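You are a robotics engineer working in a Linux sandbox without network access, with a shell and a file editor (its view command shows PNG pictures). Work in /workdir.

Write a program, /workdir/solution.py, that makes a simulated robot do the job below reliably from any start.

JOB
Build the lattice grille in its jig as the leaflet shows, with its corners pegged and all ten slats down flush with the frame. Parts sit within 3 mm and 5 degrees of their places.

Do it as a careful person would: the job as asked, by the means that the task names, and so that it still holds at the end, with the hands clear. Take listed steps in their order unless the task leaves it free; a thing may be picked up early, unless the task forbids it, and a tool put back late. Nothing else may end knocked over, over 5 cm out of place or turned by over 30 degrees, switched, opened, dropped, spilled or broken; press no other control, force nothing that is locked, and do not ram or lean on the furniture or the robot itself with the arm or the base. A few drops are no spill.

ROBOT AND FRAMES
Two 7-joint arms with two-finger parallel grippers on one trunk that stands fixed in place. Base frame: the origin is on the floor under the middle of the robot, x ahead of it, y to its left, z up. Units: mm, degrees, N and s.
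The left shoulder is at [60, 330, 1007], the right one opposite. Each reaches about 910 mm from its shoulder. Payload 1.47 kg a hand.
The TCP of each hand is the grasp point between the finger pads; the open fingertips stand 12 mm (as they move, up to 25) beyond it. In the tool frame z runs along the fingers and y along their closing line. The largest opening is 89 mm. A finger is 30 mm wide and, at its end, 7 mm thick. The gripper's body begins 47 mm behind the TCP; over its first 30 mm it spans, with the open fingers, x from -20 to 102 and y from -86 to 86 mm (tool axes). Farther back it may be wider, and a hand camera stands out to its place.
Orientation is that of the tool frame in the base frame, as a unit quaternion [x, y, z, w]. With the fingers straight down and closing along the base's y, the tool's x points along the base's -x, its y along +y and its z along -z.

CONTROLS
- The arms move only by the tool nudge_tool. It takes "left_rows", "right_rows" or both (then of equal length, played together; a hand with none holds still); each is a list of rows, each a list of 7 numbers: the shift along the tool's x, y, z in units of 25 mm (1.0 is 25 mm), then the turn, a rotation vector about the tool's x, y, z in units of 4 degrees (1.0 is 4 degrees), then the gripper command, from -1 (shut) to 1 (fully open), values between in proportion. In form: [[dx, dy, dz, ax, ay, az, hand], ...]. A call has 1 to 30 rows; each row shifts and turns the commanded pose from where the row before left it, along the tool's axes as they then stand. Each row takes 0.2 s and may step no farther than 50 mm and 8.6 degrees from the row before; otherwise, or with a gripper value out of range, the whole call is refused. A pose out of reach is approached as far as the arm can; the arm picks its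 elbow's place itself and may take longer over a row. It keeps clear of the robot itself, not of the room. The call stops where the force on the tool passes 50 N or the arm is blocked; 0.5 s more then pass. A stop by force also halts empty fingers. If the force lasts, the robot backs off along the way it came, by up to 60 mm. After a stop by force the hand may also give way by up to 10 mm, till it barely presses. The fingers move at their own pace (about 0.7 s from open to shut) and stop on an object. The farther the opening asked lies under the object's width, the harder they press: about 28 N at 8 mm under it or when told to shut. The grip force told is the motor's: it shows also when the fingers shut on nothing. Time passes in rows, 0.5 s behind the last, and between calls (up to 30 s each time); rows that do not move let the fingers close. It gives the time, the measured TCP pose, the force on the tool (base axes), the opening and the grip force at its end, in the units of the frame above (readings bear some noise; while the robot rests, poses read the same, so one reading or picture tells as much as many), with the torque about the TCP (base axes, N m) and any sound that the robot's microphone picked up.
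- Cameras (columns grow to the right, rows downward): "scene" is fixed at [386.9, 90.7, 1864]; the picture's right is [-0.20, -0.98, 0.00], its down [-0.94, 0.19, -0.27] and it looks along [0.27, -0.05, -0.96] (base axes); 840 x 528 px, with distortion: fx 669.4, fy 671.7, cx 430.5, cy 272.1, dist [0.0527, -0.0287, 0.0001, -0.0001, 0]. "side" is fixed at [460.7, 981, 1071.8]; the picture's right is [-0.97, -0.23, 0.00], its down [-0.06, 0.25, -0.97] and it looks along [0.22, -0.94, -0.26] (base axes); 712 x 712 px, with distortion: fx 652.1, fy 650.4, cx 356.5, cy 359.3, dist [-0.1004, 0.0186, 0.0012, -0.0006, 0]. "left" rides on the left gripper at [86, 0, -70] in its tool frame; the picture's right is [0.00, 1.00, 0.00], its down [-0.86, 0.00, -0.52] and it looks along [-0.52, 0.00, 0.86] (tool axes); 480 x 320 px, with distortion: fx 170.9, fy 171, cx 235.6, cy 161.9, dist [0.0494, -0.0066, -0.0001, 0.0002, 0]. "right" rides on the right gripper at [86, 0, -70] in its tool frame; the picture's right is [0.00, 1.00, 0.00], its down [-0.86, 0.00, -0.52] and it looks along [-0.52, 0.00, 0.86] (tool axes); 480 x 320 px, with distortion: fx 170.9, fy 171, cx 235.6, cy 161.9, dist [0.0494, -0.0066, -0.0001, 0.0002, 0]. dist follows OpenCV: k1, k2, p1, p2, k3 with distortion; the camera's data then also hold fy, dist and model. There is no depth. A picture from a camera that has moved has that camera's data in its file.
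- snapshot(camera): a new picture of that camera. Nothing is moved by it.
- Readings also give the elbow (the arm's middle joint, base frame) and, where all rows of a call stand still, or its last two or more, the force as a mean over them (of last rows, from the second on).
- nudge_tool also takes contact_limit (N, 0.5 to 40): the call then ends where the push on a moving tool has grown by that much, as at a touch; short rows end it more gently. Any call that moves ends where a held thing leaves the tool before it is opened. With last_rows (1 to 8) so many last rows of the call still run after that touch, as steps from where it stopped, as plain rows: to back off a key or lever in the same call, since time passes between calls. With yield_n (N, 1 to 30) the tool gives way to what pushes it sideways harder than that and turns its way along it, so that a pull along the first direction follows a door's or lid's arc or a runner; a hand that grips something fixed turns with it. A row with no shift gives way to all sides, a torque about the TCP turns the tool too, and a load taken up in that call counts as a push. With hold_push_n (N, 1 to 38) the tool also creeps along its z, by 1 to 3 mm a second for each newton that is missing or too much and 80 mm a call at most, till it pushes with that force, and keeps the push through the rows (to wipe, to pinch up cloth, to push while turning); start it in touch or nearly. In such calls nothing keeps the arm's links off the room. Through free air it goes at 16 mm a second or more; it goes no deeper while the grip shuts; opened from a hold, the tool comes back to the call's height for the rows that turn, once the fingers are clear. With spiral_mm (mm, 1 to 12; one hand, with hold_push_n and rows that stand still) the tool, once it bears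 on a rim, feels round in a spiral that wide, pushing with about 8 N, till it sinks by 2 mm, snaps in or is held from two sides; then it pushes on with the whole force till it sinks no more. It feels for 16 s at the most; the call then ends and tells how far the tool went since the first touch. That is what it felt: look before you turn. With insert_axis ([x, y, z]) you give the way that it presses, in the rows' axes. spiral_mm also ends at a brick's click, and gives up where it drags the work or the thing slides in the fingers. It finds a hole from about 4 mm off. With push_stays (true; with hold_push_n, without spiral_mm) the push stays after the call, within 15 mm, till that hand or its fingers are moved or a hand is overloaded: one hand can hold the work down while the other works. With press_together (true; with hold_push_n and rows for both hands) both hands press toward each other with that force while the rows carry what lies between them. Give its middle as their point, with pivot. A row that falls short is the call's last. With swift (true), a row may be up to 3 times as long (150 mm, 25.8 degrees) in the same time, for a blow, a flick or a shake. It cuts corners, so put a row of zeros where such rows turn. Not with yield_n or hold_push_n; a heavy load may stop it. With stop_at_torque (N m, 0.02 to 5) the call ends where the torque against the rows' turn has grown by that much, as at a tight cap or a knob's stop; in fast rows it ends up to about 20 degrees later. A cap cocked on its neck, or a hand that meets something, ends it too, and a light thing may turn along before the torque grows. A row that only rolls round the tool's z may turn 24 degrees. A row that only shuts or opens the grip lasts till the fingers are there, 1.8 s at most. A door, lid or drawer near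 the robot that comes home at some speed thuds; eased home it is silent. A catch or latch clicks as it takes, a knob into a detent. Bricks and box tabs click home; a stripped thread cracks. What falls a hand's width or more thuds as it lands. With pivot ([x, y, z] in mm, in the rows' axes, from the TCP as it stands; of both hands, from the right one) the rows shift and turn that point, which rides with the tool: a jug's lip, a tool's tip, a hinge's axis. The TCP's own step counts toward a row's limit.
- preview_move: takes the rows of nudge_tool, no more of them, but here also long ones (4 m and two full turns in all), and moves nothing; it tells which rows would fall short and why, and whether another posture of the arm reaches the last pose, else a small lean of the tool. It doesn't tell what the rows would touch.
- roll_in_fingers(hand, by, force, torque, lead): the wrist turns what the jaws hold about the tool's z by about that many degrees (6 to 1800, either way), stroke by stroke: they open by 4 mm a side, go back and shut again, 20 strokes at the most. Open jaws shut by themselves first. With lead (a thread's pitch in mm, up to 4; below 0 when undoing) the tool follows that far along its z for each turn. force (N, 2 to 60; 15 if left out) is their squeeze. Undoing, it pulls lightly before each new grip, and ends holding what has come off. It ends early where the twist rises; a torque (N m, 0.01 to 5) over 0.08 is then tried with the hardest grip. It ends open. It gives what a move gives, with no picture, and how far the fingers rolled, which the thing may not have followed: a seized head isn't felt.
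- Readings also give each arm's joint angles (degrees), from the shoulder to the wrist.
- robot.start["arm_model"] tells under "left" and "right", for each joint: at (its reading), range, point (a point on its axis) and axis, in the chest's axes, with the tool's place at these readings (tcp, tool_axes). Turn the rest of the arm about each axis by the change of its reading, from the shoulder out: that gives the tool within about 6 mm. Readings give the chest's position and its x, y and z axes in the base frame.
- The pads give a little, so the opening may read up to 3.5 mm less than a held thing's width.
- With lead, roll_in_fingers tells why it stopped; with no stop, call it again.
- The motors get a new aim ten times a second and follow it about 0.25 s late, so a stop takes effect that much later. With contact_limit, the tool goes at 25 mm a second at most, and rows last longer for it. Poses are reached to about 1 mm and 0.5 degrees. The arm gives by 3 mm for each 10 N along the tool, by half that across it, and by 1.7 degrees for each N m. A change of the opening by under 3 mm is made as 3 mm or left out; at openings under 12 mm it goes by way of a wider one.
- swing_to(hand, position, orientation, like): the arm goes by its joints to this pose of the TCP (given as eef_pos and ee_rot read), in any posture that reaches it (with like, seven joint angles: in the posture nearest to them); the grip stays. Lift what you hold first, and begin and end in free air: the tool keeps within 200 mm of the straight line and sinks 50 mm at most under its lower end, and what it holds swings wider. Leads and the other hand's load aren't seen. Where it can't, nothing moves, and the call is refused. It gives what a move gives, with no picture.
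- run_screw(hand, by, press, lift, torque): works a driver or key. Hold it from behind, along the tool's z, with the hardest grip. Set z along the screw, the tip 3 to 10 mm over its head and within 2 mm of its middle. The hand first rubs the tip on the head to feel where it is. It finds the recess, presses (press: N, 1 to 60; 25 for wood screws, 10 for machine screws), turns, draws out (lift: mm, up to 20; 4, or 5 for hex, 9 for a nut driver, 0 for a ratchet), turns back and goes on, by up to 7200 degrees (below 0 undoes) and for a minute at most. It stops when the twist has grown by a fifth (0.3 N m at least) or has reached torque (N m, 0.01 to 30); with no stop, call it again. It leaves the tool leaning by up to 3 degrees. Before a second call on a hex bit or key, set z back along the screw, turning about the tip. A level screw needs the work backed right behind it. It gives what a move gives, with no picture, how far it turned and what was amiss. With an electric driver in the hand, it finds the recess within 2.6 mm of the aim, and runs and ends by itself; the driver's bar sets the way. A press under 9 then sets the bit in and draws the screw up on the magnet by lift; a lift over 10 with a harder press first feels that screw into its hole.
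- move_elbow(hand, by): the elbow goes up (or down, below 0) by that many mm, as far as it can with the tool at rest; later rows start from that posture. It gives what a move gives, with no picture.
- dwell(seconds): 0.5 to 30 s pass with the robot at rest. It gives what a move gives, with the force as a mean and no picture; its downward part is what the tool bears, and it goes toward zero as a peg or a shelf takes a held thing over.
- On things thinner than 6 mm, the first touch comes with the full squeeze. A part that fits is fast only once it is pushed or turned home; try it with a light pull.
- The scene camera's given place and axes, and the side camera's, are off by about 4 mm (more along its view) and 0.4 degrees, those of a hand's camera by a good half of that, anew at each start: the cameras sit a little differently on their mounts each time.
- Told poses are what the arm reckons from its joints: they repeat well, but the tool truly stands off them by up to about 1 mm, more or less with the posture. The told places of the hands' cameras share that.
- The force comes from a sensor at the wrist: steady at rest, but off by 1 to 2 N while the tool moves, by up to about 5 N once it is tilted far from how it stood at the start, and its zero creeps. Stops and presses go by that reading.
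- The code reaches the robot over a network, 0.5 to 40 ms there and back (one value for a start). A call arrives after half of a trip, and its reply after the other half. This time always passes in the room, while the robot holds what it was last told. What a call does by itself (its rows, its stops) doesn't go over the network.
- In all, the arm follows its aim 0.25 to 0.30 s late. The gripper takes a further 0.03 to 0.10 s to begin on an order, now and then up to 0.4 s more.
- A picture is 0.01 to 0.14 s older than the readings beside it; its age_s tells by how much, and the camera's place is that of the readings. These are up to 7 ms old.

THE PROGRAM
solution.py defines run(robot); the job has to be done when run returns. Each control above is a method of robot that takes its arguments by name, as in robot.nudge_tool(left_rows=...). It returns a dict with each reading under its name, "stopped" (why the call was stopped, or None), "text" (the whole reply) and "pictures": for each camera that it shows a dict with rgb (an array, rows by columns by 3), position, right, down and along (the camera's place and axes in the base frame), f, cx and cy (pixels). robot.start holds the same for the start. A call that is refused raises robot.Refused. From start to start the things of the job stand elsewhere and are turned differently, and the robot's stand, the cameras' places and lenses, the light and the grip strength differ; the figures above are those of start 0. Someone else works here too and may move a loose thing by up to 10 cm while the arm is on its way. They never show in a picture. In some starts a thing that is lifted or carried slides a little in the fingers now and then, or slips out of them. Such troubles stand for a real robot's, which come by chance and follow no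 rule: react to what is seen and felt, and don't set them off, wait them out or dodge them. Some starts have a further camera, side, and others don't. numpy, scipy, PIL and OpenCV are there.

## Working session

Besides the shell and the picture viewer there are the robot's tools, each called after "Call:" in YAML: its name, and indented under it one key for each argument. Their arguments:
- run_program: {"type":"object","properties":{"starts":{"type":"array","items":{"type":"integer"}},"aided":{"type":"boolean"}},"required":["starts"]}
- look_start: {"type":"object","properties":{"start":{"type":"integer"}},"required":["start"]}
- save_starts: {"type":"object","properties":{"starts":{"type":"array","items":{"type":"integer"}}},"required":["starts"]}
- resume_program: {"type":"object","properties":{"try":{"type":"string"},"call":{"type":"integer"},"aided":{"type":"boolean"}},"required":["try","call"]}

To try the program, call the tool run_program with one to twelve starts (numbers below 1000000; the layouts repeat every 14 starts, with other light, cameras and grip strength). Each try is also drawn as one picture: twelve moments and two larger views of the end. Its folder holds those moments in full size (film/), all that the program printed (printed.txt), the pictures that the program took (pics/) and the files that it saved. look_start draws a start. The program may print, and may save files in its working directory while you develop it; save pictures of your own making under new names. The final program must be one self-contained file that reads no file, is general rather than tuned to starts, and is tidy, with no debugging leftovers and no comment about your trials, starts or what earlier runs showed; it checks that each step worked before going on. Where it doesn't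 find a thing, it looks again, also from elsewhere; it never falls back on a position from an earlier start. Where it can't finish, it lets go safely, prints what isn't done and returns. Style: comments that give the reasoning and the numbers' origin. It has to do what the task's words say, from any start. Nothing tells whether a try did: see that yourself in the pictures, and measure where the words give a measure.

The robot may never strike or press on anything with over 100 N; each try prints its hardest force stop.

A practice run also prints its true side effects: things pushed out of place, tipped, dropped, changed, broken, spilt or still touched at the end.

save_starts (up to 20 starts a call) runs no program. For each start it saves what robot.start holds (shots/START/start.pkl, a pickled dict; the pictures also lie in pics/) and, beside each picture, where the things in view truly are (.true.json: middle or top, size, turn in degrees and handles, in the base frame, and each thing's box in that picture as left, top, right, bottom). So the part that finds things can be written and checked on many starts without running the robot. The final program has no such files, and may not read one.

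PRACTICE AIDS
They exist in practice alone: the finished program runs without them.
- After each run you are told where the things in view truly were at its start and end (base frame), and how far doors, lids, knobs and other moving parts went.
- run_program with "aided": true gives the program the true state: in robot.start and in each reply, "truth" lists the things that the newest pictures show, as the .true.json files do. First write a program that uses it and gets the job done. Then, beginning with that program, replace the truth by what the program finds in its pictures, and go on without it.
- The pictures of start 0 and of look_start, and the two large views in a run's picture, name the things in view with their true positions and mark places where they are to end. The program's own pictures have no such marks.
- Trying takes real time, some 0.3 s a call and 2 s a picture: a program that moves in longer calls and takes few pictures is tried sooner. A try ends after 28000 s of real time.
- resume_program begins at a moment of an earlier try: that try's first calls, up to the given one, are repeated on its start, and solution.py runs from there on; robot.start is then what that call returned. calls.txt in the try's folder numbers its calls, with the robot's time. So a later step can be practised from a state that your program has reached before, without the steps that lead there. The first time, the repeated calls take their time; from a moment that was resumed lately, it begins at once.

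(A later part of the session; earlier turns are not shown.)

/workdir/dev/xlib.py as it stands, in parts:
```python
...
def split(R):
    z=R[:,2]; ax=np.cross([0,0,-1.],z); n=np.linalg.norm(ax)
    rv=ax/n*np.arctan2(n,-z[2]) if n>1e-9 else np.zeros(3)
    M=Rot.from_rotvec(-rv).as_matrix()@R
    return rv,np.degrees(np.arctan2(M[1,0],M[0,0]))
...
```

View /workdir/dev/out/g3_2.png

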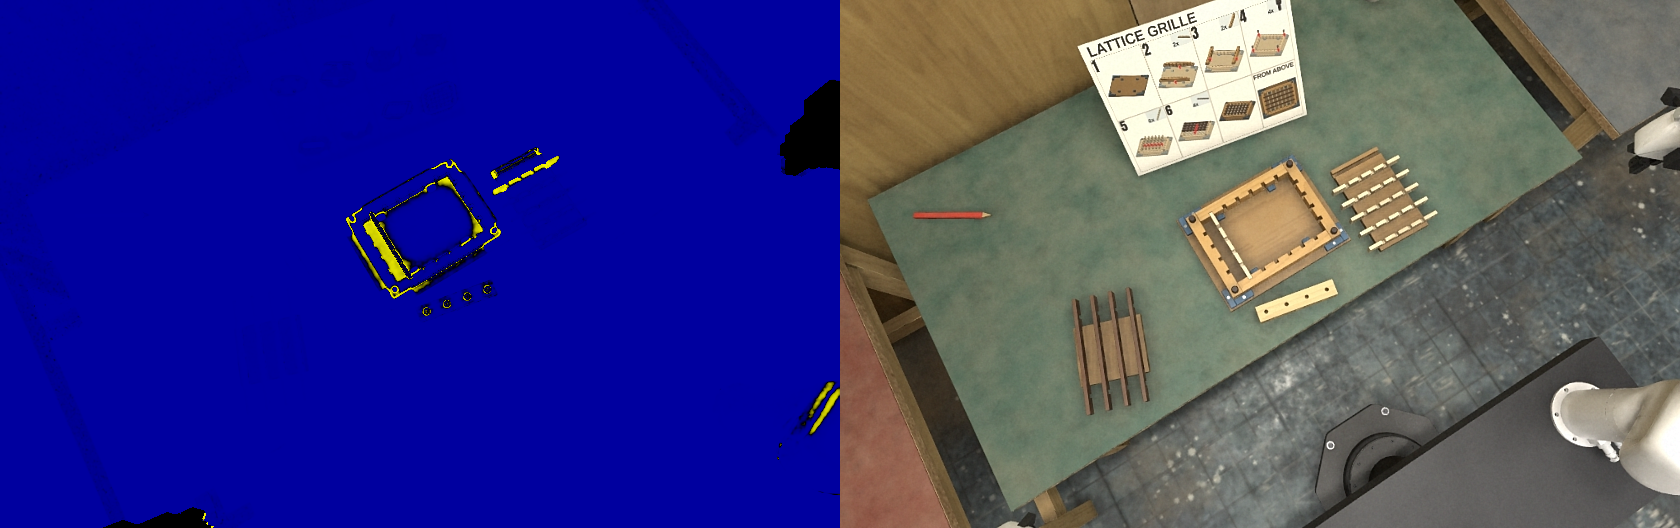

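```bash
cd /workdir/dev; sed -n '/^\[3[3-7][0-9]\]/p' ../runs/020_start3/notes.txt | cut -c1-200;  sed -n '/^\[1[12][0-9]\]/p' ../runs/020_start2/notes.txt | tail -7| cut -c1-200; python - <<'EOF'
import pickle,numpy as np
L=pickle.load(open('/workdir/runs/020_start2/log.pkl','rb'))
for i in (130,131,608):
    n,k,r=L[i]; print(i,r['right_finger_gap'],r['right_finger_force'],r['stopped'],r['text'].split('chest axes')[-1][60:400])
L=pickle.load(open('/workdir/runs/020_start3/log.pkl','rb'))
for i in (371,372):
    n,k,r=L[i]; print(i,r['right_finger_gap'],r['right_finger_force'],r['stopped'],r['text'].split('chest axes')[-1][60:400])
EOF
```

```text
[330]   placed [-0.52  0.48  0.03 -0.16  0.19 -0.  ] #71 24/0.83/0.15 #72 41/1.00/0.41 [0.14 0.7 ] [0.75 0.84] true[-0.42  0.12 -0.25] y-179 t0
[330] == checkpoint 330 built 8
[330] pick right q0 s0 t1 p30 r0 d13 2.0
[334] sight maple slat [ 0.44 -1.42 -0.21  0.    0.    0.16] #73 156/0.92/0.18 0.52 true[-0.67  0.59 -0.21] y-92 t0
[337] sight maple slat [-0.03  0.15 -0.12  0.    0.   -0.07] #74 141/0.95/0.16 0.70 true[-0.52  0.61 -0.09] y-92 t0
[339]   gap 8.2 [ 0.6 -0.8  0.1]
[340] seat maple slat right tilt 0.0
[345]   held [ 0.87 -0.87 -0.18 -0.02  0.59  0.23] #75 58/0.95/0.19 #76 144/0.64/0.22 [0.69 0.71]
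[350]   held [-0.25 -0.05 -0.22 -0.01 -0.    0.16] #77 56/0.98/0.19 #78 188/0.63/0.12 [0.65 0.8 ]
[350]   above [-0.03  0.59 27.05  0.1  -0.12 -0.13]
[355]   held [-0.12 -0.07 -0.08 -0.   -0.06  0.06] #79 60/0.95/0.14 #80 190/0.65/0.10 [0.68 0.74]
[355]   dipped [-0.16 -0.24 19.3   0.15 -0.2  -0.03] [ 0.2 -0.8  0. ]
[361]   placed [-0.68  0.07  0.01  0.01  0.1  -0.33] #81 140/0.81/0.15 #82 153/0.75/0.09 [0.92 0.27] [0.78 0.45] true[-0.59  0.17 -0.23] y180 t0
[361] == checkpoint 361 built 9
[361] pick right q0 s0 t1 p20 r0 d13 1.0
[366] sight maple slat [ 0.45 -1.42 -0.18  0.    0.    0.03] #83 165/0.94/0.14 0.67 true[-0.71  1.02 -0.23] y-92 t0
[369] sight maple slat [-0.04 -0.11  0.19  0.    0.   -0.  ] #84 151/0.96/0.19 0.72 true[-0.81  1.07 -0.42] y-92 t0
[371]   gap 8.2 [ 0.4 -0.8  0.3]
[372]    STOP row 5 (right hand): the held thing left the tool; the commanded pose is now the measured one
[372] TROUBLE the maple slat has slipped out of the fingers
[372] == checkpoint 372 built 9
[115]   held [ 0.01 -0.09 -0.09  0.13  0.03 -0.11] #20 89/1.00/0.16 #21 199/0.77/0.16 [0.84 0.74]
[115]   dipped [-0.6   0.46  3.78  0.22  0.54 -0.14] [-0.5 -0.2 -0.8]
[121]   placed [-0.35 -0.45 -0.23  0.03  0.09 -0.  ] #22 192/0.98/0.16 #23 219/0.70/0.25 [0.94 0.9 ] [0.72 0.5 ] true[-0.49 -0.52  0.17] y-90 t0
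[121] == checkpoint 121 built 2
[121] pick right q0 s0 t-1 p40 r-15 d18 10.5
[125] sight stile [-0.06  1.08  0.15  0.    0.    0.09] #24 150/0.93/0.13 0.82 true[-0.64  0.19 -0.42] y-89 t0
[128] sight stile [ 0.39  0.22 -0.27  0.    0.   -0.01] #25 186/0.79/0.10 0.70 true[-0.87  0.57 -0.15] y-89 t0
130 24.0 27.7 None 
131 0.0 22.6 stopped in row 4 (right hand): the held thing left the tool; the commanded pose is now the measured one d in row 4 (right hand): the held thing left the tool; the commanded pose is now the measured one
608 18.8 0.2 None 
371 8.2 27.8 None 
372 0.0 21.0 stopped in row 5 (right hand): the held thing left the tool; the commanded pose is now the measured one d in row 5 (right hand): the held thing left the tool; the commanded pose is now the measured one
```

```bash
cd /workdir/dev && wc -l src/* && cat src/10_geometry.py src/20_shapes.py src/30_vision.py
```

```text
   74 src/10_geometry.py
  253 src/20_shapes.py
  235 src/30_vision.py
   74 src/40_survey.py
  137 src/45_stray.py
  229 src/50_arm.py
  250 src/60_plan.py
  572 src/70_job.py
 1824 total
import collections
import functools
import itertools

import cv2
import numpy as np
from scipy.ndimage import gaussian_filter1d
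from scipy.spatial.transform import Rotation

# ---------------------------------------------------------------------------
# Poses: 4 x 4 matrices in the base frame, mm and degrees
# ---------------------------------------------------------------------------

inv = np.linalg.inv
norm = np.linalg.norm


def step(x=0.0, y=0.0, z=0.0, rx=0.0, ry=0.0, rz=0.0):
    """The pose with this origin and this rotation vector."""
    pose = np.eye(4)
    pose[:3, :3] = cv2.Rodrigues(np.radians([rx, ry, rz]))[0]
    pose[:3, 3] = x, y, z
    return pose


def between(a, b):
    """The six numbers of the step that leads from a to b, in a's axes."""
    d = inv(a) @ b
    return np.r_[d[:3, 3], Rotation.from_matrix(d[:3, :3]).as_rotvec(degrees=True)]


def apply(pose, points):
    """The points as the pose, or each of a stack of poses, places them."""
    shift = pose[:3, 3] if pose.ndim == 2 else pose[..., None, :3, 3]
    return np.asarray(points) @ pose[..., :3, :3].swapaxes(-1, -2) + shift


def raised(pose, height):
    return step(z=height) @ pose


def stepped(pose, frame, six):
    """The pose after a step that is given in the axes of another frame."""
    return frame @ step(*six) @ inv(frame) @ pose


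def heading(vector):
    return np.degrees(np.arctan2(vector[1], vector[0]))


def wrapped(angle):
    return (angle + 180) % 360 - 180


def unit(v):
    return v / np.maximum(norm(v, axis=-1, keepdims=True), 1e-9)


def dot(a, b):
    return (a * b).sum(-1)


def tilt_of(pose):
    return np.degrees(np.arccos(np.clip(pose[..., 2, 2], -1, 1)))


def grid(*axes):
    return np.array(list(itertools.product(*axes)), float)


def row(count, pitch):
    """Evenly spaced places, centred on zero."""
    return (np.arange(count) - (count - 1) / 2) * pitch


# ---------------------------------------------------------------------------
# The things: sizes were measured by fitting these models to close pictures
# ---------------------------------------------------------------------------

BENCH_Z = 740.0       # the bench top; the jig's fit corrects it
BENCH_FRONT = 530.0   # its front edge is at most this far ahead
PITCH = 33.4          # from slat to slat, both ways
BAR_WIDTH, BAR_HEIGHT, LAP = 24.0, 28.0, 14.0
SLAT_WIDTH, SLAT_HEIGHT = 8.0, 24.0
NOTCH = 8.8           # so a slat has 0.4 mm of play to each side
RAIL_X, STILE_Y = 91.4, 125.0   # the frame's centre lines in the jig
BOARD, STOP_HEIGHT = 8.8, 9.4
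RACK_PITCH, RACK_FLOOR = 38.0, 6.0
PEG_PITCH, PEG_FLOOR, SHANK, SHANK_WIDTH = 46.0, 3.0, 24.0, 7.2

# Colours of upward faces under middling light; only their ratios are used.
(GREEN, OAK, SHADED_OAK, PLY, BLUE, MAPLE, WALNUT, RACK_WOOD, PINE, EBONY, HOLE) = range(11)
COLOURS = np.array([(74, 86, 68), (158, 125, 74), (100, 78, 45), (128, 104, 65), (72, 93, 103),
                    (190, 178, 140), (86, 68, 51), (103, 85, 57), (183, 161, 105), (74, 68, 58),
                    (50, 36, 22)], np.float32)
SIDE_SHADE = 0.55     # upright faces get about half the light
CIRCLE = np.array([step(rz=angle)[:3, 0] for angle in row(24, 15)])


class Boxes:
    """A shape made of boxes (x0, x1, y0, y1, z0, z1, colour) and bored holes.

    Its origin is the middle of its underside; x runs along its length.
    """

    def __init__(self, name, boxes, holes=(), turns=(0,)):
        self.name, self.holes, self.turns = name, holes, turns
        self.boxes = boxes = np.array(boxes, float)
        self.low, self.high = np.sort(boxes[:, :6].reshape(-1, 3, 2)).transpose(2, 0, 1)
        self.colours = boxes[:, 6].astype(int)
        self.bounds = np.array([self.low.min(0), self.high.max(0)])
        self.size = self.bounds[1] - self.bounds[0]
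        self.outline = None

    def contains(self, points, margin=0.0):
        points = points[:, None]
        return ((points > self.low - margin) & (points < self.high + margin)).all(2).any(1)

    def edges(self, eye):
        """Points every 2.5 mm on the outer edges, and the edges' directions."""
        if self.outline is None:
            cuts = [np.unique(np.r_[self.low[:, a], self.high[:, a]].round(3)) for a in range(3)]
            points, directions = [], []
            for a in range(3):
                spots = np.concatenate([(c + d) / 2 + row(int((d - c + 0.5) / 2.5), 2.5)
                                        for c, d in zip(cuts[a], cuts[a][1:])])
                trial = grid(*[spots if b == a else cuts[b] for b in range(3)])
                around = grid(*[[0] if b == a else [-0.02, 0.02] for b in range(3)])
                # On an outer edge just one of the four quarters around is solid.
                points.append(trial[sum(self.contains(trial + q) for q in around) == 1])
                directions.append(np.tile(np.eye(3)[a], (len(points[-1]), 1)))
            for *centre, radius in self.holes:
                points.append(centre + radius * CIRCLE)
                directions.append(np.cross([0, 0, 1], CIRCLE))
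            self.outline = np.vstack(points), np.vstack(directions)
        return self.outline

    def hit(self, eye, rays):
        """Per ray: distance (inf for a miss), normal, colour and a number for the face."""
        a, b = (self.low - eye) / rays[:, None], (self.high - eye) / rays[:, None]
        enter = np.minimum(a, b)
        far = enter.max(2)
        far[(far > np.maximum(a, b).min(2)) | (far < 0)] = np.inf
        each, box = np.arange(len(rays)), far.argmin(1)
        far, axis = far[each, box], enter[each, box].argmax(1)
        spot = eye + np.minimum(far, 1e4)[:, None] * rays
        colour, face = self.colours[box], 1000 * axis + spot[each, axis].round(1)
        for *centre, radius in self.holes:
            bored = (axis == 2) & (norm(spot - centre, axis=1) < radius)
            colour[bored], face[bored] = HOLE, 3000
        return far, -np.eye(3)[axis] * np.sign(rays), colour, face


class Cones:
    """A round shape made of cone frusta (z0, z1, radius at z0, radius at z1)."""

    def __init__(self, name, cones, colour):
        self.name, self.cones, self.colours = name, cones, [colour]
        self.turns = range(0, 360, 30)
        radius = np.max(np.array(cones)[:, 2:])
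        self.bounds = np.array([(-radius, -radius, 0), (radius, radius, cones[-1][1])])
        self.size = self.bounds[1] - self.bounds[0]

    def contains(self, points, margin=0.0):
        out, z = norm(points[:, :2], axis=1) - margin, points[:, 2]
        return np.any([(z > z0 - margin) & (z < z1 + margin) & (out < max(r0, r1))
                       for z0, z1, r0, r1 in self.cones], axis=0)

    def edges(self, eye):
        """Points on the rims and on the flanks' outline as seen from eye."""
        points, directions = [], []
        for z0, z1, r0, r1 in self.cones:
            for z, r in (z0, r0), (z1, r1):
                points.extend(r * CIRCLE + [0, 0, z])
                directions.extend(np.cross([0, 0, 1], CIRCLE))
            slope = (r1 - r0) / (z1 - z0)
            graze = (r0 + slope * (eye[2] - z0)) / max(norm(eye[:2]), 1e-6)
            if abs(graze) < 1:
                for z, side in grid(np.arange(z0 + 1, z1, 1.5), (-1, 1)):
                    a = np.arctan2(eye[1], eye[0]) + side * np.arccos(graze)
                    r = r0 + slope * (z - z0)
                    points.append((r * np.cos(a), r * np.sin(a), z))
                    directions.append((slope * np.cos(a), slope * np.sin(a), 1))
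        return np.array(points), np.array(directions)

    def hit(self, eye, rays):
        """As Boxes.hit."""
        fars, normals = [], []
        for z0, z1, r0, r1 in self.cones:
            for z, r, sign in (z0, r0, -1), (z1, r1, 1):
                far = (z - eye[2]) / rays[:, 2]
                met = norm(eye[:2] + far[:, None] * rays[:, :2], axis=1) < r
                fars.append(np.where(met, far, np.inf))
                normals.append(np.tile([0.0, 0.0, sign], (len(rays), 1)))
            slope = (r1 - r0) / (z1 - z0)
            r, growth = r0 + slope * (eye[2] - z0), slope * rays[:, 2]
            a = dot(rays[:, :2], rays[:, :2]) - growth ** 2
            b = rays[:, :2] @ eye[:2] - r * growth
            root = b * b - a * (eye[:2] @ eye[:2] - r * r)
            far = (-b - np.sqrt(abs(root))) / a
            spot = eye + far[:, None] * rays
            fars.append(np.where((root > 0) & (spot[:, 2] > z0) & (spot[:, 2] < z1), far, np.inf))
            normals.append(unit(spot * [1, 1, 0]))
        each, face = np.arange(len(rays)), np.argmin(fars, axis=0)
        return (np.array(fars)[face, each], np.array(normals)[face, each],
                np.full(len(rays), self.colours[0]), face)


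def teeth(half_length, notches, width=NOTCH):
    """The stretches (from, to) that a row of notches leaves standing."""
    flanks = (row(notches, PITCH)[:, None] + [-width / 2, width / 2]).ravel()
    return np.r_[-half_length, flanks, half_length].reshape(-1, 2)


def frame_bar(name, hole_x, notches, lap_z):
    """A rail or stile: notches on its +y side, a bored half lap at each end."""
    w, shoulder, floor = BAR_WIDTH / 2, hole_x - 12.45, BAR_HEIGHT - SLAT_HEIGHT
    boxes = [(-shoulder, shoulder, -w, 4, 0, BAR_HEIGHT, OAK),
             (-shoulder, shoulder, 4, w, 0, floor, SHADED_OAK)]
    boxes += [(a, b, 4, w, floor, BAR_HEIGHT, OAK) for a, b in teeth(shoulder, notches)]
    boxes += [(s * shoulder, s * (hole_x + w), -w, w, lap_z, lap_z + LAP, OAK) for s in (-1, 1)]
    holes = [(s * hole_x, 0, z, 4.1) for s in (-1, 1) for z in (lap_z, lap_z + LAP)]
    return Boxes(name, boxes, holes)


def slat(name, half_length, notches, width, comb_z, colour):
    """A slat, notched through the half of its height that begins at comb_z."""
    w, half = SLAT_WIDTH / 2, SLAT_HEIGHT / 2
    boxes = [(-half_length, half_length, -w, w, half - comb_z, SLAT_HEIGHT - comb_z, colour)]
    boxes += [(a, b, -w, w, comb_z, comb_z + half, colour)
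              for a, b in teeth(half_length, notches, width)]
    return Boxes(name, boxes, turns=(0, 180))


def loaded(rack, part, count):
    """A rack with its slats as one shape: the row is easier to find than any one of them."""
    slats = [part.boxes + [0, 0, y, y, RACK_FLOOR, RACK_FLOOR, 0] for y in row(count, RACK_PITCH)]
    return Boxes(rack.name, np.vstack([rack.boxes] + slats), turns=rack.turns)


RAIL = frame_bar("rail", STILE_Y, 6, 0)
STILE = frame_bar("stile", RAIL_X, 4, LAP)
MAPLE_SLAT = slat("maple slat", 86.8, 4, NOTCH, SLAT_HEIGHT / 2, MAPLE)
WALNUT_SLAT = slat("walnut slat", 120.3, 6, 9.0, 0, WALNUT)
PEG = Cones("peg", [(0, 1.5, 2.4, 3.6), (1.5, SHANK, 3.6, 3.6), (SHANK, 36, 7.4, 6.2)], EBONY)
PEG_BLOCK = Boxes("peg block", [(-88, 88, -17.1, 17.1, 0, 27, PINE)], turns=(0, 180))
MAPLE_RACK = Boxes("maple rack", [(-52, 52, -109, 109, 0, 13.6, RACK_WOOD)], turns=(0, 180))
WALNUT_RACK = Boxes("walnut rack", [(-62, 62, -71, 71, 0, 13.6, RACK_WOOD)], turns=(0, 180))
JIG = Boxes("jig", [(-121.9, 121.9, -155.5, 155.5, 0, BOARD, PLY)] + [
    (a * x0, a * x1, b * y0, b * y1, BOARD, BOARD + STOP_HEIGHT, BLUE)
    for a, b in grid((-1, 1), (-1, 1))
    for x0, x1, y0, y1 in [(104.6, 117.7, 94, 138.1), (74.6, 117.7, 138.1, 151.3),
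                           (67.9, 78.7, 58.1, 75.5)]], turns=(0, 180))
BENCH = Boxes("bench", [(-3000, 3000, -3000, 3000, -30, 0, GREEN)])


def finger_length(gap):
    """How far the tips stand beyond the TCP, from touching the bench at these openings."""
    return np.interp(gap, [0, 24, 40, 60, 89], [25.0, 25.4, 24.3, 21.3, 12.5])


@functools.cache
def gripper_shape(gap, margin, camera=True):
    """Pads, their backs, links, housing and camera, in tool axes, grown by margin."""
    tip, pad = finger_length(gap), gap / 2
    fingers = [(15.5, pad, pad + 7, tip - 40, tip - 3), (12, pad, pad + 7, tip - 3, tip),
               (8.5, pad, pad + 13.5, tip - 42, tip - 7.5), (15, pad, pad + 20, tip - 50, tip - 38),
               (15, min(pad, 12), pad + 32, -60, tip - 47), (9, pad, 54 + 0.36 * gap, -65, tip - 56)]
    boxes = [(-x, x, *sorted([s * y0, s * y1]), z0, z1)
             for x, y0, y1, z0, z1 in fingers for s in (-1, 1)]
    boxes += [(-22, 22, -54, 54, -70, -45), (-37, 33, -56, 56, -150, -62)]
    boxes += [(33, 102, -22, 22, -110, -47)] * camera
    return Boxes("gripper", [(*box + margin * np.tile([-1, 1], 3), HOLE) for box in boxes])


class Thing:
    """A shape and where it is believed to be."""

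    def __init__(self, shape, pose):
        self.shape, self.pose = shape, pose
        self.pivot = None     # while it is held: the frame between the pads, in its own

    def at(self, *point):
        return apply(self.pose, point)

    def corners(self):
        return apply(self.pose, grid(*self.shape.bounds.T))

    @property
    def centre(self):
        return self.at(*self.shape.bounds.mean(0))

    @property
    def axis(self):
        """The direction of its length."""
        return self.pose[:3, 2 if self.shape is PEG else 0]

    @property
    def length(self):
        return self.shape.size.max()

    def ends(self, beyond=0.0):
        return self.centre + np.outer(row(2, self.length + 2 * beyond), self.axis)

    @property
    def frame(self):
        """The axes in which it shifts and turns: the grip's, or else level ones along it."""
        if self.pivot is None:
            return step(*self.centre, rz=heading(self.axis))
        return self.pose @ self.pivot

    def touches(self, others, margin):
        """Whether it comes within margin of any of the others."""
        def enters(a, b):
            points = apply(inv(b.pose) @ a.pose, a.shape.edges(np.zeros(3))[0])
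            low, high = b.shape.bounds + [[-margin], [margin]]
            return b.shape.contains(points[((points > low) & (points < high)).all(1)], margin).any()

        return any(enters(self, other) or other.shape is not BENCH and enters(other, self)
                   for other in others)

    def free_run(self, way, most, others):
        """How far, up to most, it can shift in this direction before it meets any of the others."""
        for length in np.r_[0:most:4, most]:
            if Thing(self.shape, step(*length * way) @ self.pose).touches(others, -0.5):
                return length - 4
        return most

# ---------------------------------------------------------------------------
# Seeing: the models' edges are laid over a picture and drawn onto its edges
# ---------------------------------------------------------------------------

# Log colours are mixed into brightness, red against green and green against
# blue. Hue counts more, because the shading of a face is only roughly known.
TONE_MIX = np.array([[0.25, 0.3, 0.15], [1.6, -1.6, 0.0], [0.0, 1.0, -1.0]], np.float32)
DEEP_SHADOW = 0.55    # in tone: the board between the slats has 0.4 of its brightness
BEVEL = 0.35          # mm; how much a walnut slat's broken edge takes off its lit top
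EDGE_SIGMA = 0.6      # px; three times the scatter, as neighbours' errors are alike
FAR_AND_NEAR = 4, 2.5, 1.5    # px; how far the rounds of a usual fit seek for edges


def tone(rgb):
    """Colour in a form whose differences don't depend on exposure or colour cast."""
    return np.log(np.maximum(rgb, 0) + 10) @ TONE_MIX.T


def cast(things, eye, rays):
    """What each ray meets first: distance, number of the thing, face, upness and colour."""
    far, who = np.full(len(rays), 1e5), np.full(len(rays), -1)
    face, up, colour = np.zeros(len(rays)), np.ones(len(rays)), np.zeros(len(rays), int)
    for number, thing in enumerate(things):
        origin, local = apply(inv(thing.pose), eye), rays @ thing.pose[:3, :3] + 1e-12
        a, b = (thing.shape.bounds[:, None] - origin) / local
        leave = np.maximum(a, b).min(1)
        some = np.flatnonzero((np.minimum(a, b).max(1) < np.minimum(leave, far)) & (leave > 0))
        if len(some):
            distance, normal, paint, side = thing.shape.hit(origin, local[some])
            first = distance < far[some]
            some = some[first]
            far[some], who[some], face[some] = distance[first], number, side[first]
            up[some], colour[some] = normal[first] @ thing.pose[2, :3], paint[first]
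    return far, who, face, up, colour


class Offset:
    """A small unknown correction of a camera's pose; fit() treats it as it does a thing."""

    def __init__(self):
        self.pose = np.eye(4)

    @property
    def frame(self):
        return self.pose


class View:
    """A picture. mount corrects its camera's told pose, slop the arm's error in this posture."""

    def __init__(self, picture, mount):
        self.rgb = picture["rgb"].astype(np.float32)
        self.matrix = np.array([[picture["f"], 0, picture["cx"]],
                                [0, picture.get("fy", picture["f"]), picture["cy"]], [0, 0, 1]])
        self.distortion = np.array(picture.get("dist", np.zeros(5)), float)
        self.told = step(*picture["position"])
        axes = np.c_[picture["right"], picture["down"], picture["along"]]
        self.told[:3, :3] = Rotation.from_matrix(axes).as_matrix()
        self.mount, self.slop = mount, Offset()
        self.screens = []     # parts of the robot that stand in the picture

    @property
    def pose(self):
        return self.told @ self.mount.pose @ self.slop.pose

    def project(self, points):
        local = apply(inv(self.pose), points)
        x, y = np.moveaxis(local[..., :2] / np.maximum(local[..., 2:], 1e-3), -1, 0)
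        k1, k2, p1, p2, k3 = self.distortion
        r2 = np.minimum(x * x + y * y, 4)    # the polynomial holds only inside the picture
        k = 1 + r2 * (k1 + r2 * (k2 + r2 * k3))
        bent = np.stack([x * k + 2 * p1 * x * y + p2 * (r2 + 2 * x * x),
                         y * k + 2 * p2 * x * y + p1 * (r2 + 2 * y * y)], -1)
        return bent * self.matrix.diagonal()[:2] + self.matrix[:2, 2]

    def rays(self, pixels):
        flat = cv2.undistortPointsIter(pixels.reshape(-1, 1, 2), self.matrix, self.distortion,
                                       None, None, (cv2.TERM_CRITERIA_COUNT, 12, 0))[:, 0]
        return unit(np.c_[flat, np.ones(len(flat))]) @ self.pose[:3, :3].T

    def shows(self, pixels, border=5):
        return ((pixels > border) & (pixels < np.array(self.rgb.shape[1::-1]) - border - 1)).all(-1)

    def flow(self, points, pose):
        """Pixels that points move per mm or degree of a step of pose: points x 6 x 2."""
        here, local = self.project(points), apply(inv(pose), points)
        return np.stack([self.project(apply(pose @ step(*small), local)) - here
                         for small in 0.01 * np.eye(6)], 1) / 0.01


def sample(image, pixels, how=cv2.INTER_LINEAR):
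    spots = pixels.reshape(len(pixels), -1, 2).astype(np.float32)
    return cv2.remap(image, spots, None, how).reshape(*pixels.shape[:-1], -1)


class Outline:
    """The edge points of a thing that a view should show, and the change of tone across each."""

    def __init__(self, view, thing, others):
        self.view = view
        eye = view.pose[:3, 3]
        points, directions = thing.shape.edges(apply(inv(thing.pose), eye))
        points, directions = apply(thing.pose, points), directions @ thing.pose[:3, :3].T
        pixels = view.project(points)
        along = view.project(points + directions) - pixels
        depth = norm(points - eye, axis=1)
        # Edges seen nearly end on have no clear direction.
        keep = view.shows(pixels) & (norm(along, axis=1) * depth > 0.35 * view.matrix[0, 0])
        points, pixels, along, depth = points[keep], pixels[keep], unit(along[keep]), depth[keep]
        lengthwise = abs(directions[keep] @ thing.axis) > 0.7
        across, change = along[:, ::-1] * [-1, 1], np.zeros((0, 3))
        keep = np.zeros(0, bool)
        if len(points):
            # Rays just beside the edge tell whether it is in sight; rays 2 px
            # off tell whether another edge lies near enough to blur into it.
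            beside = pixels[:, None] + across[:, None] * np.array([[-2], [-0.05], [0.05], [2]])
            scene = [thing] + view.screens + [other for other in others if other is not thing]
            far, who, face, up, colour = (
                a.reshape(-1, 4) for a in cast(scene, eye, view.rays(beside)))
            face = face + 1e4 * who
            shade = np.interp(up, [0.2, 0.8], [SIDE_SHADE, 1])
            tones = tone(COLOURS[colour] * shade[..., None])
            change = tones[:, 2] - tones[:, 1]
            # Floors and flanks may lie in deep shadow: count only on the
            # difference in brightness that is there either way.
            floor = np.isin(colour, [GREEN, PLY, RACK_WOOD])
            dim = DEEP_SHADOW * (floor | (up < 0.5))
            change[:, 0] = np.clip(0, change[:, 0] - dim[:, 2], change[:, 0] + dim[:, 1])
            on_edge = abs(far[:, 1:3] - depth[:, None]) < 1.5
            own = who[:, 1:3] == 0
            if thing.shape is WALNUT_SLAT:
                # Its dark bevel doesn't show against a floor, so there it looks narrower.
                inward = -np.diff(1.0 * floor[:, 1:3]) * across
                pixels = pixels + inward * BEVEL * view.matrix[0, 0] / depth[:, None]
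            if thing.shape is PEG:
                # It is so dark that nothing shows but its silhouette.
                face[who == 0], lost = 0, own.all(1)
            else:
                # Where a face stands on another thing, the edge is lost in shadow.
                lost = on_edge.all(1) & ~own.all(1) & (own & (up[:, 1:3] < 0.5)).any(1)
            keep = ((on_edge & own).any(1) & (far[:, 1:3].min(1) > depth - 1.5) & ~lost
                    & (face[:, 0] == face[:, 1]) & (face[:, 2] == face[:, 3])
                    & ~((who > 0) & (who <= len(view.screens))).any(1)
                    & (norm(change, axis=1) > 0.12))
        self.points, self.pixels, self.change = points[keep], pixels[keep], change[keep]
        self.along, self.across, self.lengthwise = along[keep], across[keep], lengthwise[keep]

    def __len__(self):
        return len(self.points)

    def measure(self, reach):
        """Per point: how many pixels across the true edge lies, and whether one was found."""
        ticks = np.arange(-reach - 2, reach + 2.01, 0.25)
        spots = (self.pixels[:, None, None] + self.across[:, None, None] * ticks[:, None, None]
                 + self.along[:, None, None] * row(3, 1.0)[:, None])
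        profile = sample(self.view.rgb, spots, cv2.INTER_CUBIC).mean(2)
        steep = norm(gaussian_filter1d(profile, 2.8, axis=1, order=1), axis=2)
        tones = tone(gaussian_filter1d(profile, 2.0, axis=1))
        seen = tones[:, 14:-2] - tones[:, 2:-14]      # over 1.5 px to each side
        share = dot(seen, self.change[:, None]) / dot(self.change, self.change)[:, None]
        before, here, after = steep[:, 7:-9], steep[:, 8:-8], steep[:, 9:-7]
        ticks = ticks[8:-8]
        worth = ((here >= before) & (here > after) & (share > 0.25)) * np.minimum(share, 1)
        worth = worth * np.sqrt(here)
        each, best = np.arange(len(self)), (worth * np.exp(-(ticks / reach) ** 2)).argmax(1)
        peak = 0.125 * (before - after) / np.minimum(before - 2 * here + after, -1e-6)
        return ticks[best] + np.clip(peak[each, best], -0.2, 0.2), worth[each, best] > 0


def agreement(views, thing, others):
    """The share of the thing's edges that the pictures bear out: those along it, those across."""
    seen, due = np.zeros(2), np.full(2, 5.0)      # so that a few points prove nothing
    for outline in filter(len, (Outline(view, thing, others) for view in views)):
        miss, found = outline.measure(1.5)
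        kinds = np.array([outline.lengthwise, ~outline.lengthwise])
        seen += (kinds & found & (abs(miss) < 1)).sum(1)
        due += kinds.sum(1)
    return seen / due


def search(views, thing, others, steps):
    """Move the thing by that one of the steps after which its outline fits best."""
    # Among equals, the smallest step wins.
    score = -0.01 * norm(steps / (abs(steps).max(0) + 1e-9), axis=1)
    for view in views:
        outline = Outline(view, thing, others)
        if len(outline) < 8:
            continue
        # Edges along the thing are many and those across it few; both get the same say.
        flow = view.flow(outline.points, thing.frame)
        crosswise = abs(dot(unit(flow[:, 0]), outline.across)) > 0.5
        some = np.concatenate([kind[::len(kind) // 90 + 1] for kind in
                               (np.flatnonzero(crosswise), np.flatnonzero(~crosswise))])
        spots = outline.pixels[some] + np.einsum("sk,pkc->spc", steps, flow[some], optimize=True)
        tones, side = tone(cv2.GaussianBlur(view.rgb, (0, 0), 0.8)), 1.5 * outline.across[some]
        change = outline.change[some].astype(np.float32)
        share = dot(sample(tones, spots + side) - sample(tones, spots - side), change)
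        score += (np.clip(share / dot(change, change), -0.3, 0.8) * view.shows(spots)).mean(1)
    thing.pose = stepped(thing.pose, thing.frame, steps[score.argmax()])


def fit(views, things, others, slack, reaches=(2.5, 1.5)):
    """Robust least squares on the edges of things, which others may hide.

    slack maps each thing or camera offset that may change to how far its six
    numbers may be off (one sigma). Each round seeks edges within its reach.
    """
    free = list(slack)
    gone = np.zeros(6 * len(free))
    stiffness = np.maximum(np.concatenate([slack[item] for item in free]), 1e-3) ** -2.0
    for reach in reaches:
        slopes, misses = [np.zeros((0, 6 * len(free)))], [np.zeros(0)]
        for view, thing in itertools.product(views, things):
            outline = Outline(view, thing, others)
            if len(outline):
                miss, found = outline.measure(reach)
                slope = np.zeros((len(outline), len(free), 6))
                for item, pose, sign in ((thing, thing.frame, 1), (view.mount, view.pose, -1),
                                         (view.slop, view.pose, -1)):
                    if item in slack:
                        slope[:, free.index(item)] = sign * dot(view.flow(outline.points, pose),
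                                                                outline.across[:, None])
                slopes.append(slope[found].reshape(-1, 6 * len(free)))
                misses.append(miss[found])
        slope, miss = np.vstack(slopes), np.concatenate(misses)
        change = np.zeros(len(gone))
        for scale in reach, reach / 2, 0.75, 0.75:
            weight = (1 + ((miss - slope @ change) / scale) ** 2) ** -2 / EDGE_SIGMA ** 2
            change = np.linalg.solve((slope.T * weight) @ slope + np.diag(stiffness),
                                     (slope.T * weight) @ miss - stiffness * gone)
        gone += change
        for item, small in zip(free, change.reshape(-1, 6)):
            item.pose = stepped(item.pose, item.frame, small)
```

```bash
cd /workdir/dev && cat src/40_survey.py src/45_stray.py
```

```text
# ---------------------------------------------------------------------------
# Finding things anywhere on the bench in the scene camera's picture
# ---------------------------------------------------------------------------

CELL = 2.0            # mm; about a pixel of the scene camera
MAP_X, MAP_Y = np.arange(470, 1080, CELL), np.arange(-600, 700, CELL)   # all the arms can reach
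FLAT = np.array([1, 1, 0, 0, 0, 1])    # the steps that a thing lying on the bench can make


def likeness(view, colour, height):
    """A map of the bench from above: how much the level at this height looks like the colour."""
    pixels = view.project(grid(MAP_X, MAP_Y, [height])).reshape(len(MAP_X), len(MAP_Y), 2)
    tones = tone(sample(view.rgb, pixels))
    # The green top fills most of the map and serves as the grey card.
    seen = tones[view.shows(pixels)]
    green = np.median(seen[seen[:, 1] < np.percentile(seen[:, 1], 45)], axis=0)
    miss = tones - green - (tone(COLOURS[colour]) - tone(COLOURS[GREEN]))
    return np.exp(-dot(miss, miss) / (2 * 0.13 ** 2)).astype(np.float32)


def candidates(view, thing, others, count):
    """The best few poses, shifted and turned on the bench, at which the thing's top shows."""
    stance = step(*-thing.pose[:2, 3], 0) @ thing.pose
    stance = step(rz=-heading(stance[:3, 0])) @ stance
    corners = Thing(thing.shape, stance).corners()
    top, radius = corners[:, 2].max(), norm(corners[:, :2], axis=1).max()
    like = likeness(view, thing.shape.colours[-1], top)
    eye = view.pose[:3, 3]
    for other in others:
        shadow = other.corners()
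        if shadow[:, 2].max() > top - 8:
            shadow = eye + (shadow - eye) * (top - eye[2]) / (shadow[:, 2:] - eye[2])
            cells = (shadow[:, 1::-1] - [MAP_Y[0], MAP_X[0]]) / CELL
            cv2.fillConvexPoly(like, cv2.convexHull(cells.round().astype(np.int32)), 0)
    ticks = row(2 * int(radius / CELL) + 13, CELL)
    level = top - (18 if thing.shape is RAIL else 5)    # a rail's low laps look like its top
    face = thing.shape.contains(apply(inv(stance), grid(ticks, ticks, [level])))
    face = face.reshape(len(ticks), -1).astype(np.float32)
    rim = cv2.dilate(face, np.ones((11, 11))) - face
    # The colour should fill the face and stop at its rim. The ends count
    # most, as they alone tell a rail from a stile.
    face, rim = (part * (1 + 6 * (ticks[:, None] / radius) ** 4) for part in (face, rim))
    pattern = (face / face.sum() - rim / rim.sum()).astype(np.float32)
    best, best_yaw = np.full(like.shape, -1.0), np.zeros(like.shape)
    for yaw in range(0, 180, 3):
        turn = cv2.getRotationMatrix2D((len(ticks) // 2,) * 2, yaw, 1)
        score = cv2.filter2D(like, -1, cv2.warpAffine(pattern, turn, pattern.shape),
                             borderType=cv2.BORDER_CONSTANT)
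        best_yaw[score > best], best = yaw, np.maximum(score, best)
    for _ in range(count):
        i, j = np.unravel_index(best.argmax(), best.shape)
        pose = step(MAP_X[i], MAP_Y[j], rz=best_yaw[i, j])
        yield pose @ stance, best[i, j]
        cells = (apply(pose, corners * 1.5)[:, 1::-1] - [MAP_Y[0], MAP_X[0]]) / CELL
        cv2.fillConvexPoly(best, cv2.convexHull(cells.round().astype(np.int32)), -1)


def find(view, thing, others):
    """Look for the thing all over the bench, others left aside. True if it was found."""
    trials = []
    for pose, score in candidates(view, thing, others, 3):
        for turn in (0,) if 180 in thing.shape.turns else (0, 180):
            trial = Thing(thing.shape, pose @ step(rz=turn))
            search([view], trial, others, grid(row(9, 1.5), row(5, 1.5), [0], [0], [0], row(5, 0.8)))
            fit([view], [trial], others, {trial: 3 * FLAT})
            trials.append((score + agreement([view], trial, others).mean(), trial.pose))
    print('   ', thing.shape.name, np.array([t[0] for t in trials])) if VERBOSE else 0  #DEV
    worth, pose = max(trials, key=lambda trial: trial[0])
    thing.worth = [t[0] for t in trials] #DEV
    if worth > 0.8:
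        thing.pose = pose
    return worth > 0.8
VERBOSE = False  #DEV


# ---------------------------------------------------------------------------
# Finding a part that has fallen or was moved, however it lies
# ---------------------------------------------------------------------------

# Lights from bright to dim and warm, and how often each falls on an upward
# and on an upright face; counted in pictures of the things at known places.
LIGHTS = np.array([(1.3, 1.32, 1.35), (1, 1, 1), (0.76, 0.75, 0.73), (0.56, 0.53, 0.48),
                   (0.4, 0.35, 0.27), (0.27, 0.22, 0.14)], np.float32)
UPWARD, UPRIGHT = np.array([(15, 55, 20, 6, 3, 1), (0, 1, 5, 25, 40, 29)]) / 100
TONE_SCATTER = np.array([0.1, 0.06, 0.06], np.float32)


def chance(miss):
    """How likely a pixel's tone is off by so much; the tails are longer than a bell's."""
    return (1 + ((miss / TONE_SCATTER) ** 2).sum(-1) / 8) ** -5


class Clues:
    """A view set beside what the known things would show in it."""

    def __init__(self, view, things):
        rgb = cv2.GaussianBlur(view.rgb, (0, 0), 0.8)
        eye, rays = view.pose[:3, 3], view.rays(np.dstack(np.indices(rgb.shape[:2], float)[::-1]))
        far, _, _, self.up, self.colour = (
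            a.reshape(rgb.shape[:2]) for a in cast(view.screens + things, eye, rays))
        # The upward faces in the middle of the bench serve as the grey card.
        spots = eye + far[..., None] * rays.reshape(rgb.shape)
        card = ((abs(spots[..., :2] - [700, 0]) < [180, 500]).all(-1)
                & (self.up > 0.8) & (self.colour != HOLE))
        self.tones = tone(rgb / np.median(rgb[card] / COLOURS[self.colour[card]], axis=0))
        self.view, self.far, self.odds = view, far.astype(np.float32), None

    def weigh(self, shape, earlier=None):
        """Rate each pixel from -1 to 1: does it rather show a stray part of this shape?"""
        stray, known = 0, 0
        for light, upward, upright in zip(LIGHTS, UPWARD, UPRIGHT):
            tones = tone(COLOURS * light)
            stray += chance(self.tones - tones[shape.colours[0]]) * (upward + upright) / 2
            known += (chance(self.tones - tones[self.colour])
                      * np.where(self.up > 0.5, upward, upright))
        if earlier:
            # Where an earlier picture showed the same thing, it should look just the same.
            known = np.where(abs(self.far - earlier.far) < 3,
                             0.1 * known + 4 * chance(2 * (self.tones - earlier.tones)), known)
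        odds = 2 * stray / (stray + known + 0.002) - 1      # it may also be neither
        self.odds = (odds * (self.colour != HOLE)).astype(np.float32)
        return self

    def rate(self, points, normals):
        """How well faces at these points would suit the picture."""
        pixels, way = self.view.project(points), self.view.pose[:3, 3] - points
        hidden = norm(way, axis=-1) > sample(self.far, pixels, cv2.INTER_NEAREST)[..., 0] + 2
        # Hidden points count a little against a pose, or parts would sink into things.
        odds = np.where(hidden, -0.3, sample(self.odds, pixels)[..., 0])
        return odds * np.maximum(dot(unit(way), normals), 0) * self.view.shows(pixels)


@functools.cache
def skin(shape):
    """Points all over a shape, and the normals there."""
    dice, found = np.random.default_rng(0), []
    while len(found) < 200:
        eye = 1000 * unit(dice.normal(size=3))
        ray = unit(dice.uniform(*shape.bounds) - eye)
        far, normal, _, _ = shape.hit(eye, ray[None])
        if far[0] < np.inf:
            found.append((eye + far[0] * ray, normal[0]))
    return np.array(found).swapaxes(0, 1)


def suitability(clues, shape, poses):
    """For each pose, how well the shape suits the pictures there, from about -1 to 1."""
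    points, normals = skin(shape)
    points, normals = apply(poses, points), normals @ poses[:, :3, :3].swapaxes(1, 2)
    # On average a body's silhouette has a quarter of its surface.
    return 4 * np.mean([clue.rate(points, normals) for clue in clues], axis=(0, 2))


def breed(clues, shape, poses, spreads):
    """Let a crowd of poses drift to where they suit the pictures: the best one and its score.

    In each round the best twenty are scattered anew, by that round's spread in mm.
    """
    dice, middle = np.random.default_rng(len(clues)), step(*shape.bounds.mean(0))
    levers = np.sqrt(shape.size @ shape.size - shape.size ** 2) / 3.5
    for spread in spreads:
        scores = suitability(clues, shape, poses)
        best = poses[scores.argsort()[-20:]]
        steps = np.tile(np.eye(4), (300, 1, 1))
        turns, shifts = spread * dice.normal(size=(2, 300, 3)) * dice.uniform(0, 1.5, (2, 300, 3))
        steps[:, :3, :3] = Rotation.from_rotvec(turns / levers).as_matrix()
        steps[:, :3, 3] = shifts * np.sqrt(shape.size / shape.size.min())
        poses = np.concatenate([best, np.resize(best, steps.shape) @ middle @ steps @ inv(middle)])
    return best[-1], scores.max()


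def guess(clues, part):
    """Put the part where, on all the bench, the pictures speak most for it."""
    dice, from_middle = np.random.default_rng(len(clues)), step(*-part.shape.bounds.mean(0))
    spots = grid(MAP_X[::2], MAP_Y[::2], BENCH_Z + np.array([10, 22, 34]))
    weight = sum(clue.rate(spots.reshape(len(MAP_X[::2]), -1, 3), [0, 0, 1]) for clue in clues)
    weight = np.maximum(weight.ravel(), 1e-3) ** 2
    poses = [step(*spot, rz=dice.uniform(0, 360)) @ step(rx=dice.uniform(0, 360)) @ from_middle
             for spot in dice.choice(spots, 3000, p=weight / weight.sum())]
    part.pose, _ = breed(clues, part.shape, np.array(poses + [part.pose]), np.geomspace(6, 1, 14))


def make_out(clues, part, others):
    """Find which way round and which side up a guessed part lies. False if it isn't there."""
    shape, views, trials = part.shape, [clue.view for clue in clues], []
    middle = step(*shape.bounds.mean(0))
    for flip, roll in grid((0, 180) if shape in BARS else [0],
                           range(0, 360, 180 if shape is PEG else 90)):
        start = part.pose @ middle @ step(rz=flip) @ step(rx=roll) @ inv(middle)
        pose, score = breed(clues, shape, start[None], np.geomspace(2.5, 0.3, 9))
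        if shape is PEG:
            # The shadow around a lying peg swallows its edges, so colour has to do.
            # Its x is turned upward, as the table of grasps has it.
            trials.append((score, score > 0.35, pose @ step(rz=heading(pose[2]))))
            continue
        trial = Thing(shape, pose)
        slack = {trial: [3, 3, 3, 10, 2, 2]}
        fit(views, [trial], others, slack, (5, 3))
        search(views, trial, others,
               np.outer(row(51, 1), [*trial.axis @ trial.frame[:3, :3], 0, 0, 0]))
        fit(views, [trial], others, slack, FAR_AND_NEAR)
        # The long edges fit any way round; it is the ends and notches that tell.
        along, across = agreement(views, trial, others)
        trials.append((score + along + 2 * across, score > 0.1 and along > 0.5 and across > 0.4,
                       trial.pose))
        part.trials = getattr(part, 'trials', []) + [(score, along, across)]  #DEV
    part.trials = np.array(sorted(part.trials, key=sum)[:-3:-1] if shape is not PEG else [t[0] for t in trials]).round(2).tolist()  #DEV
    part.worth = part.__dict__.pop('trials')  #DEV
    _, there, part.pose = max(trials, key=lambda trial: trial[0])
    return there
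```

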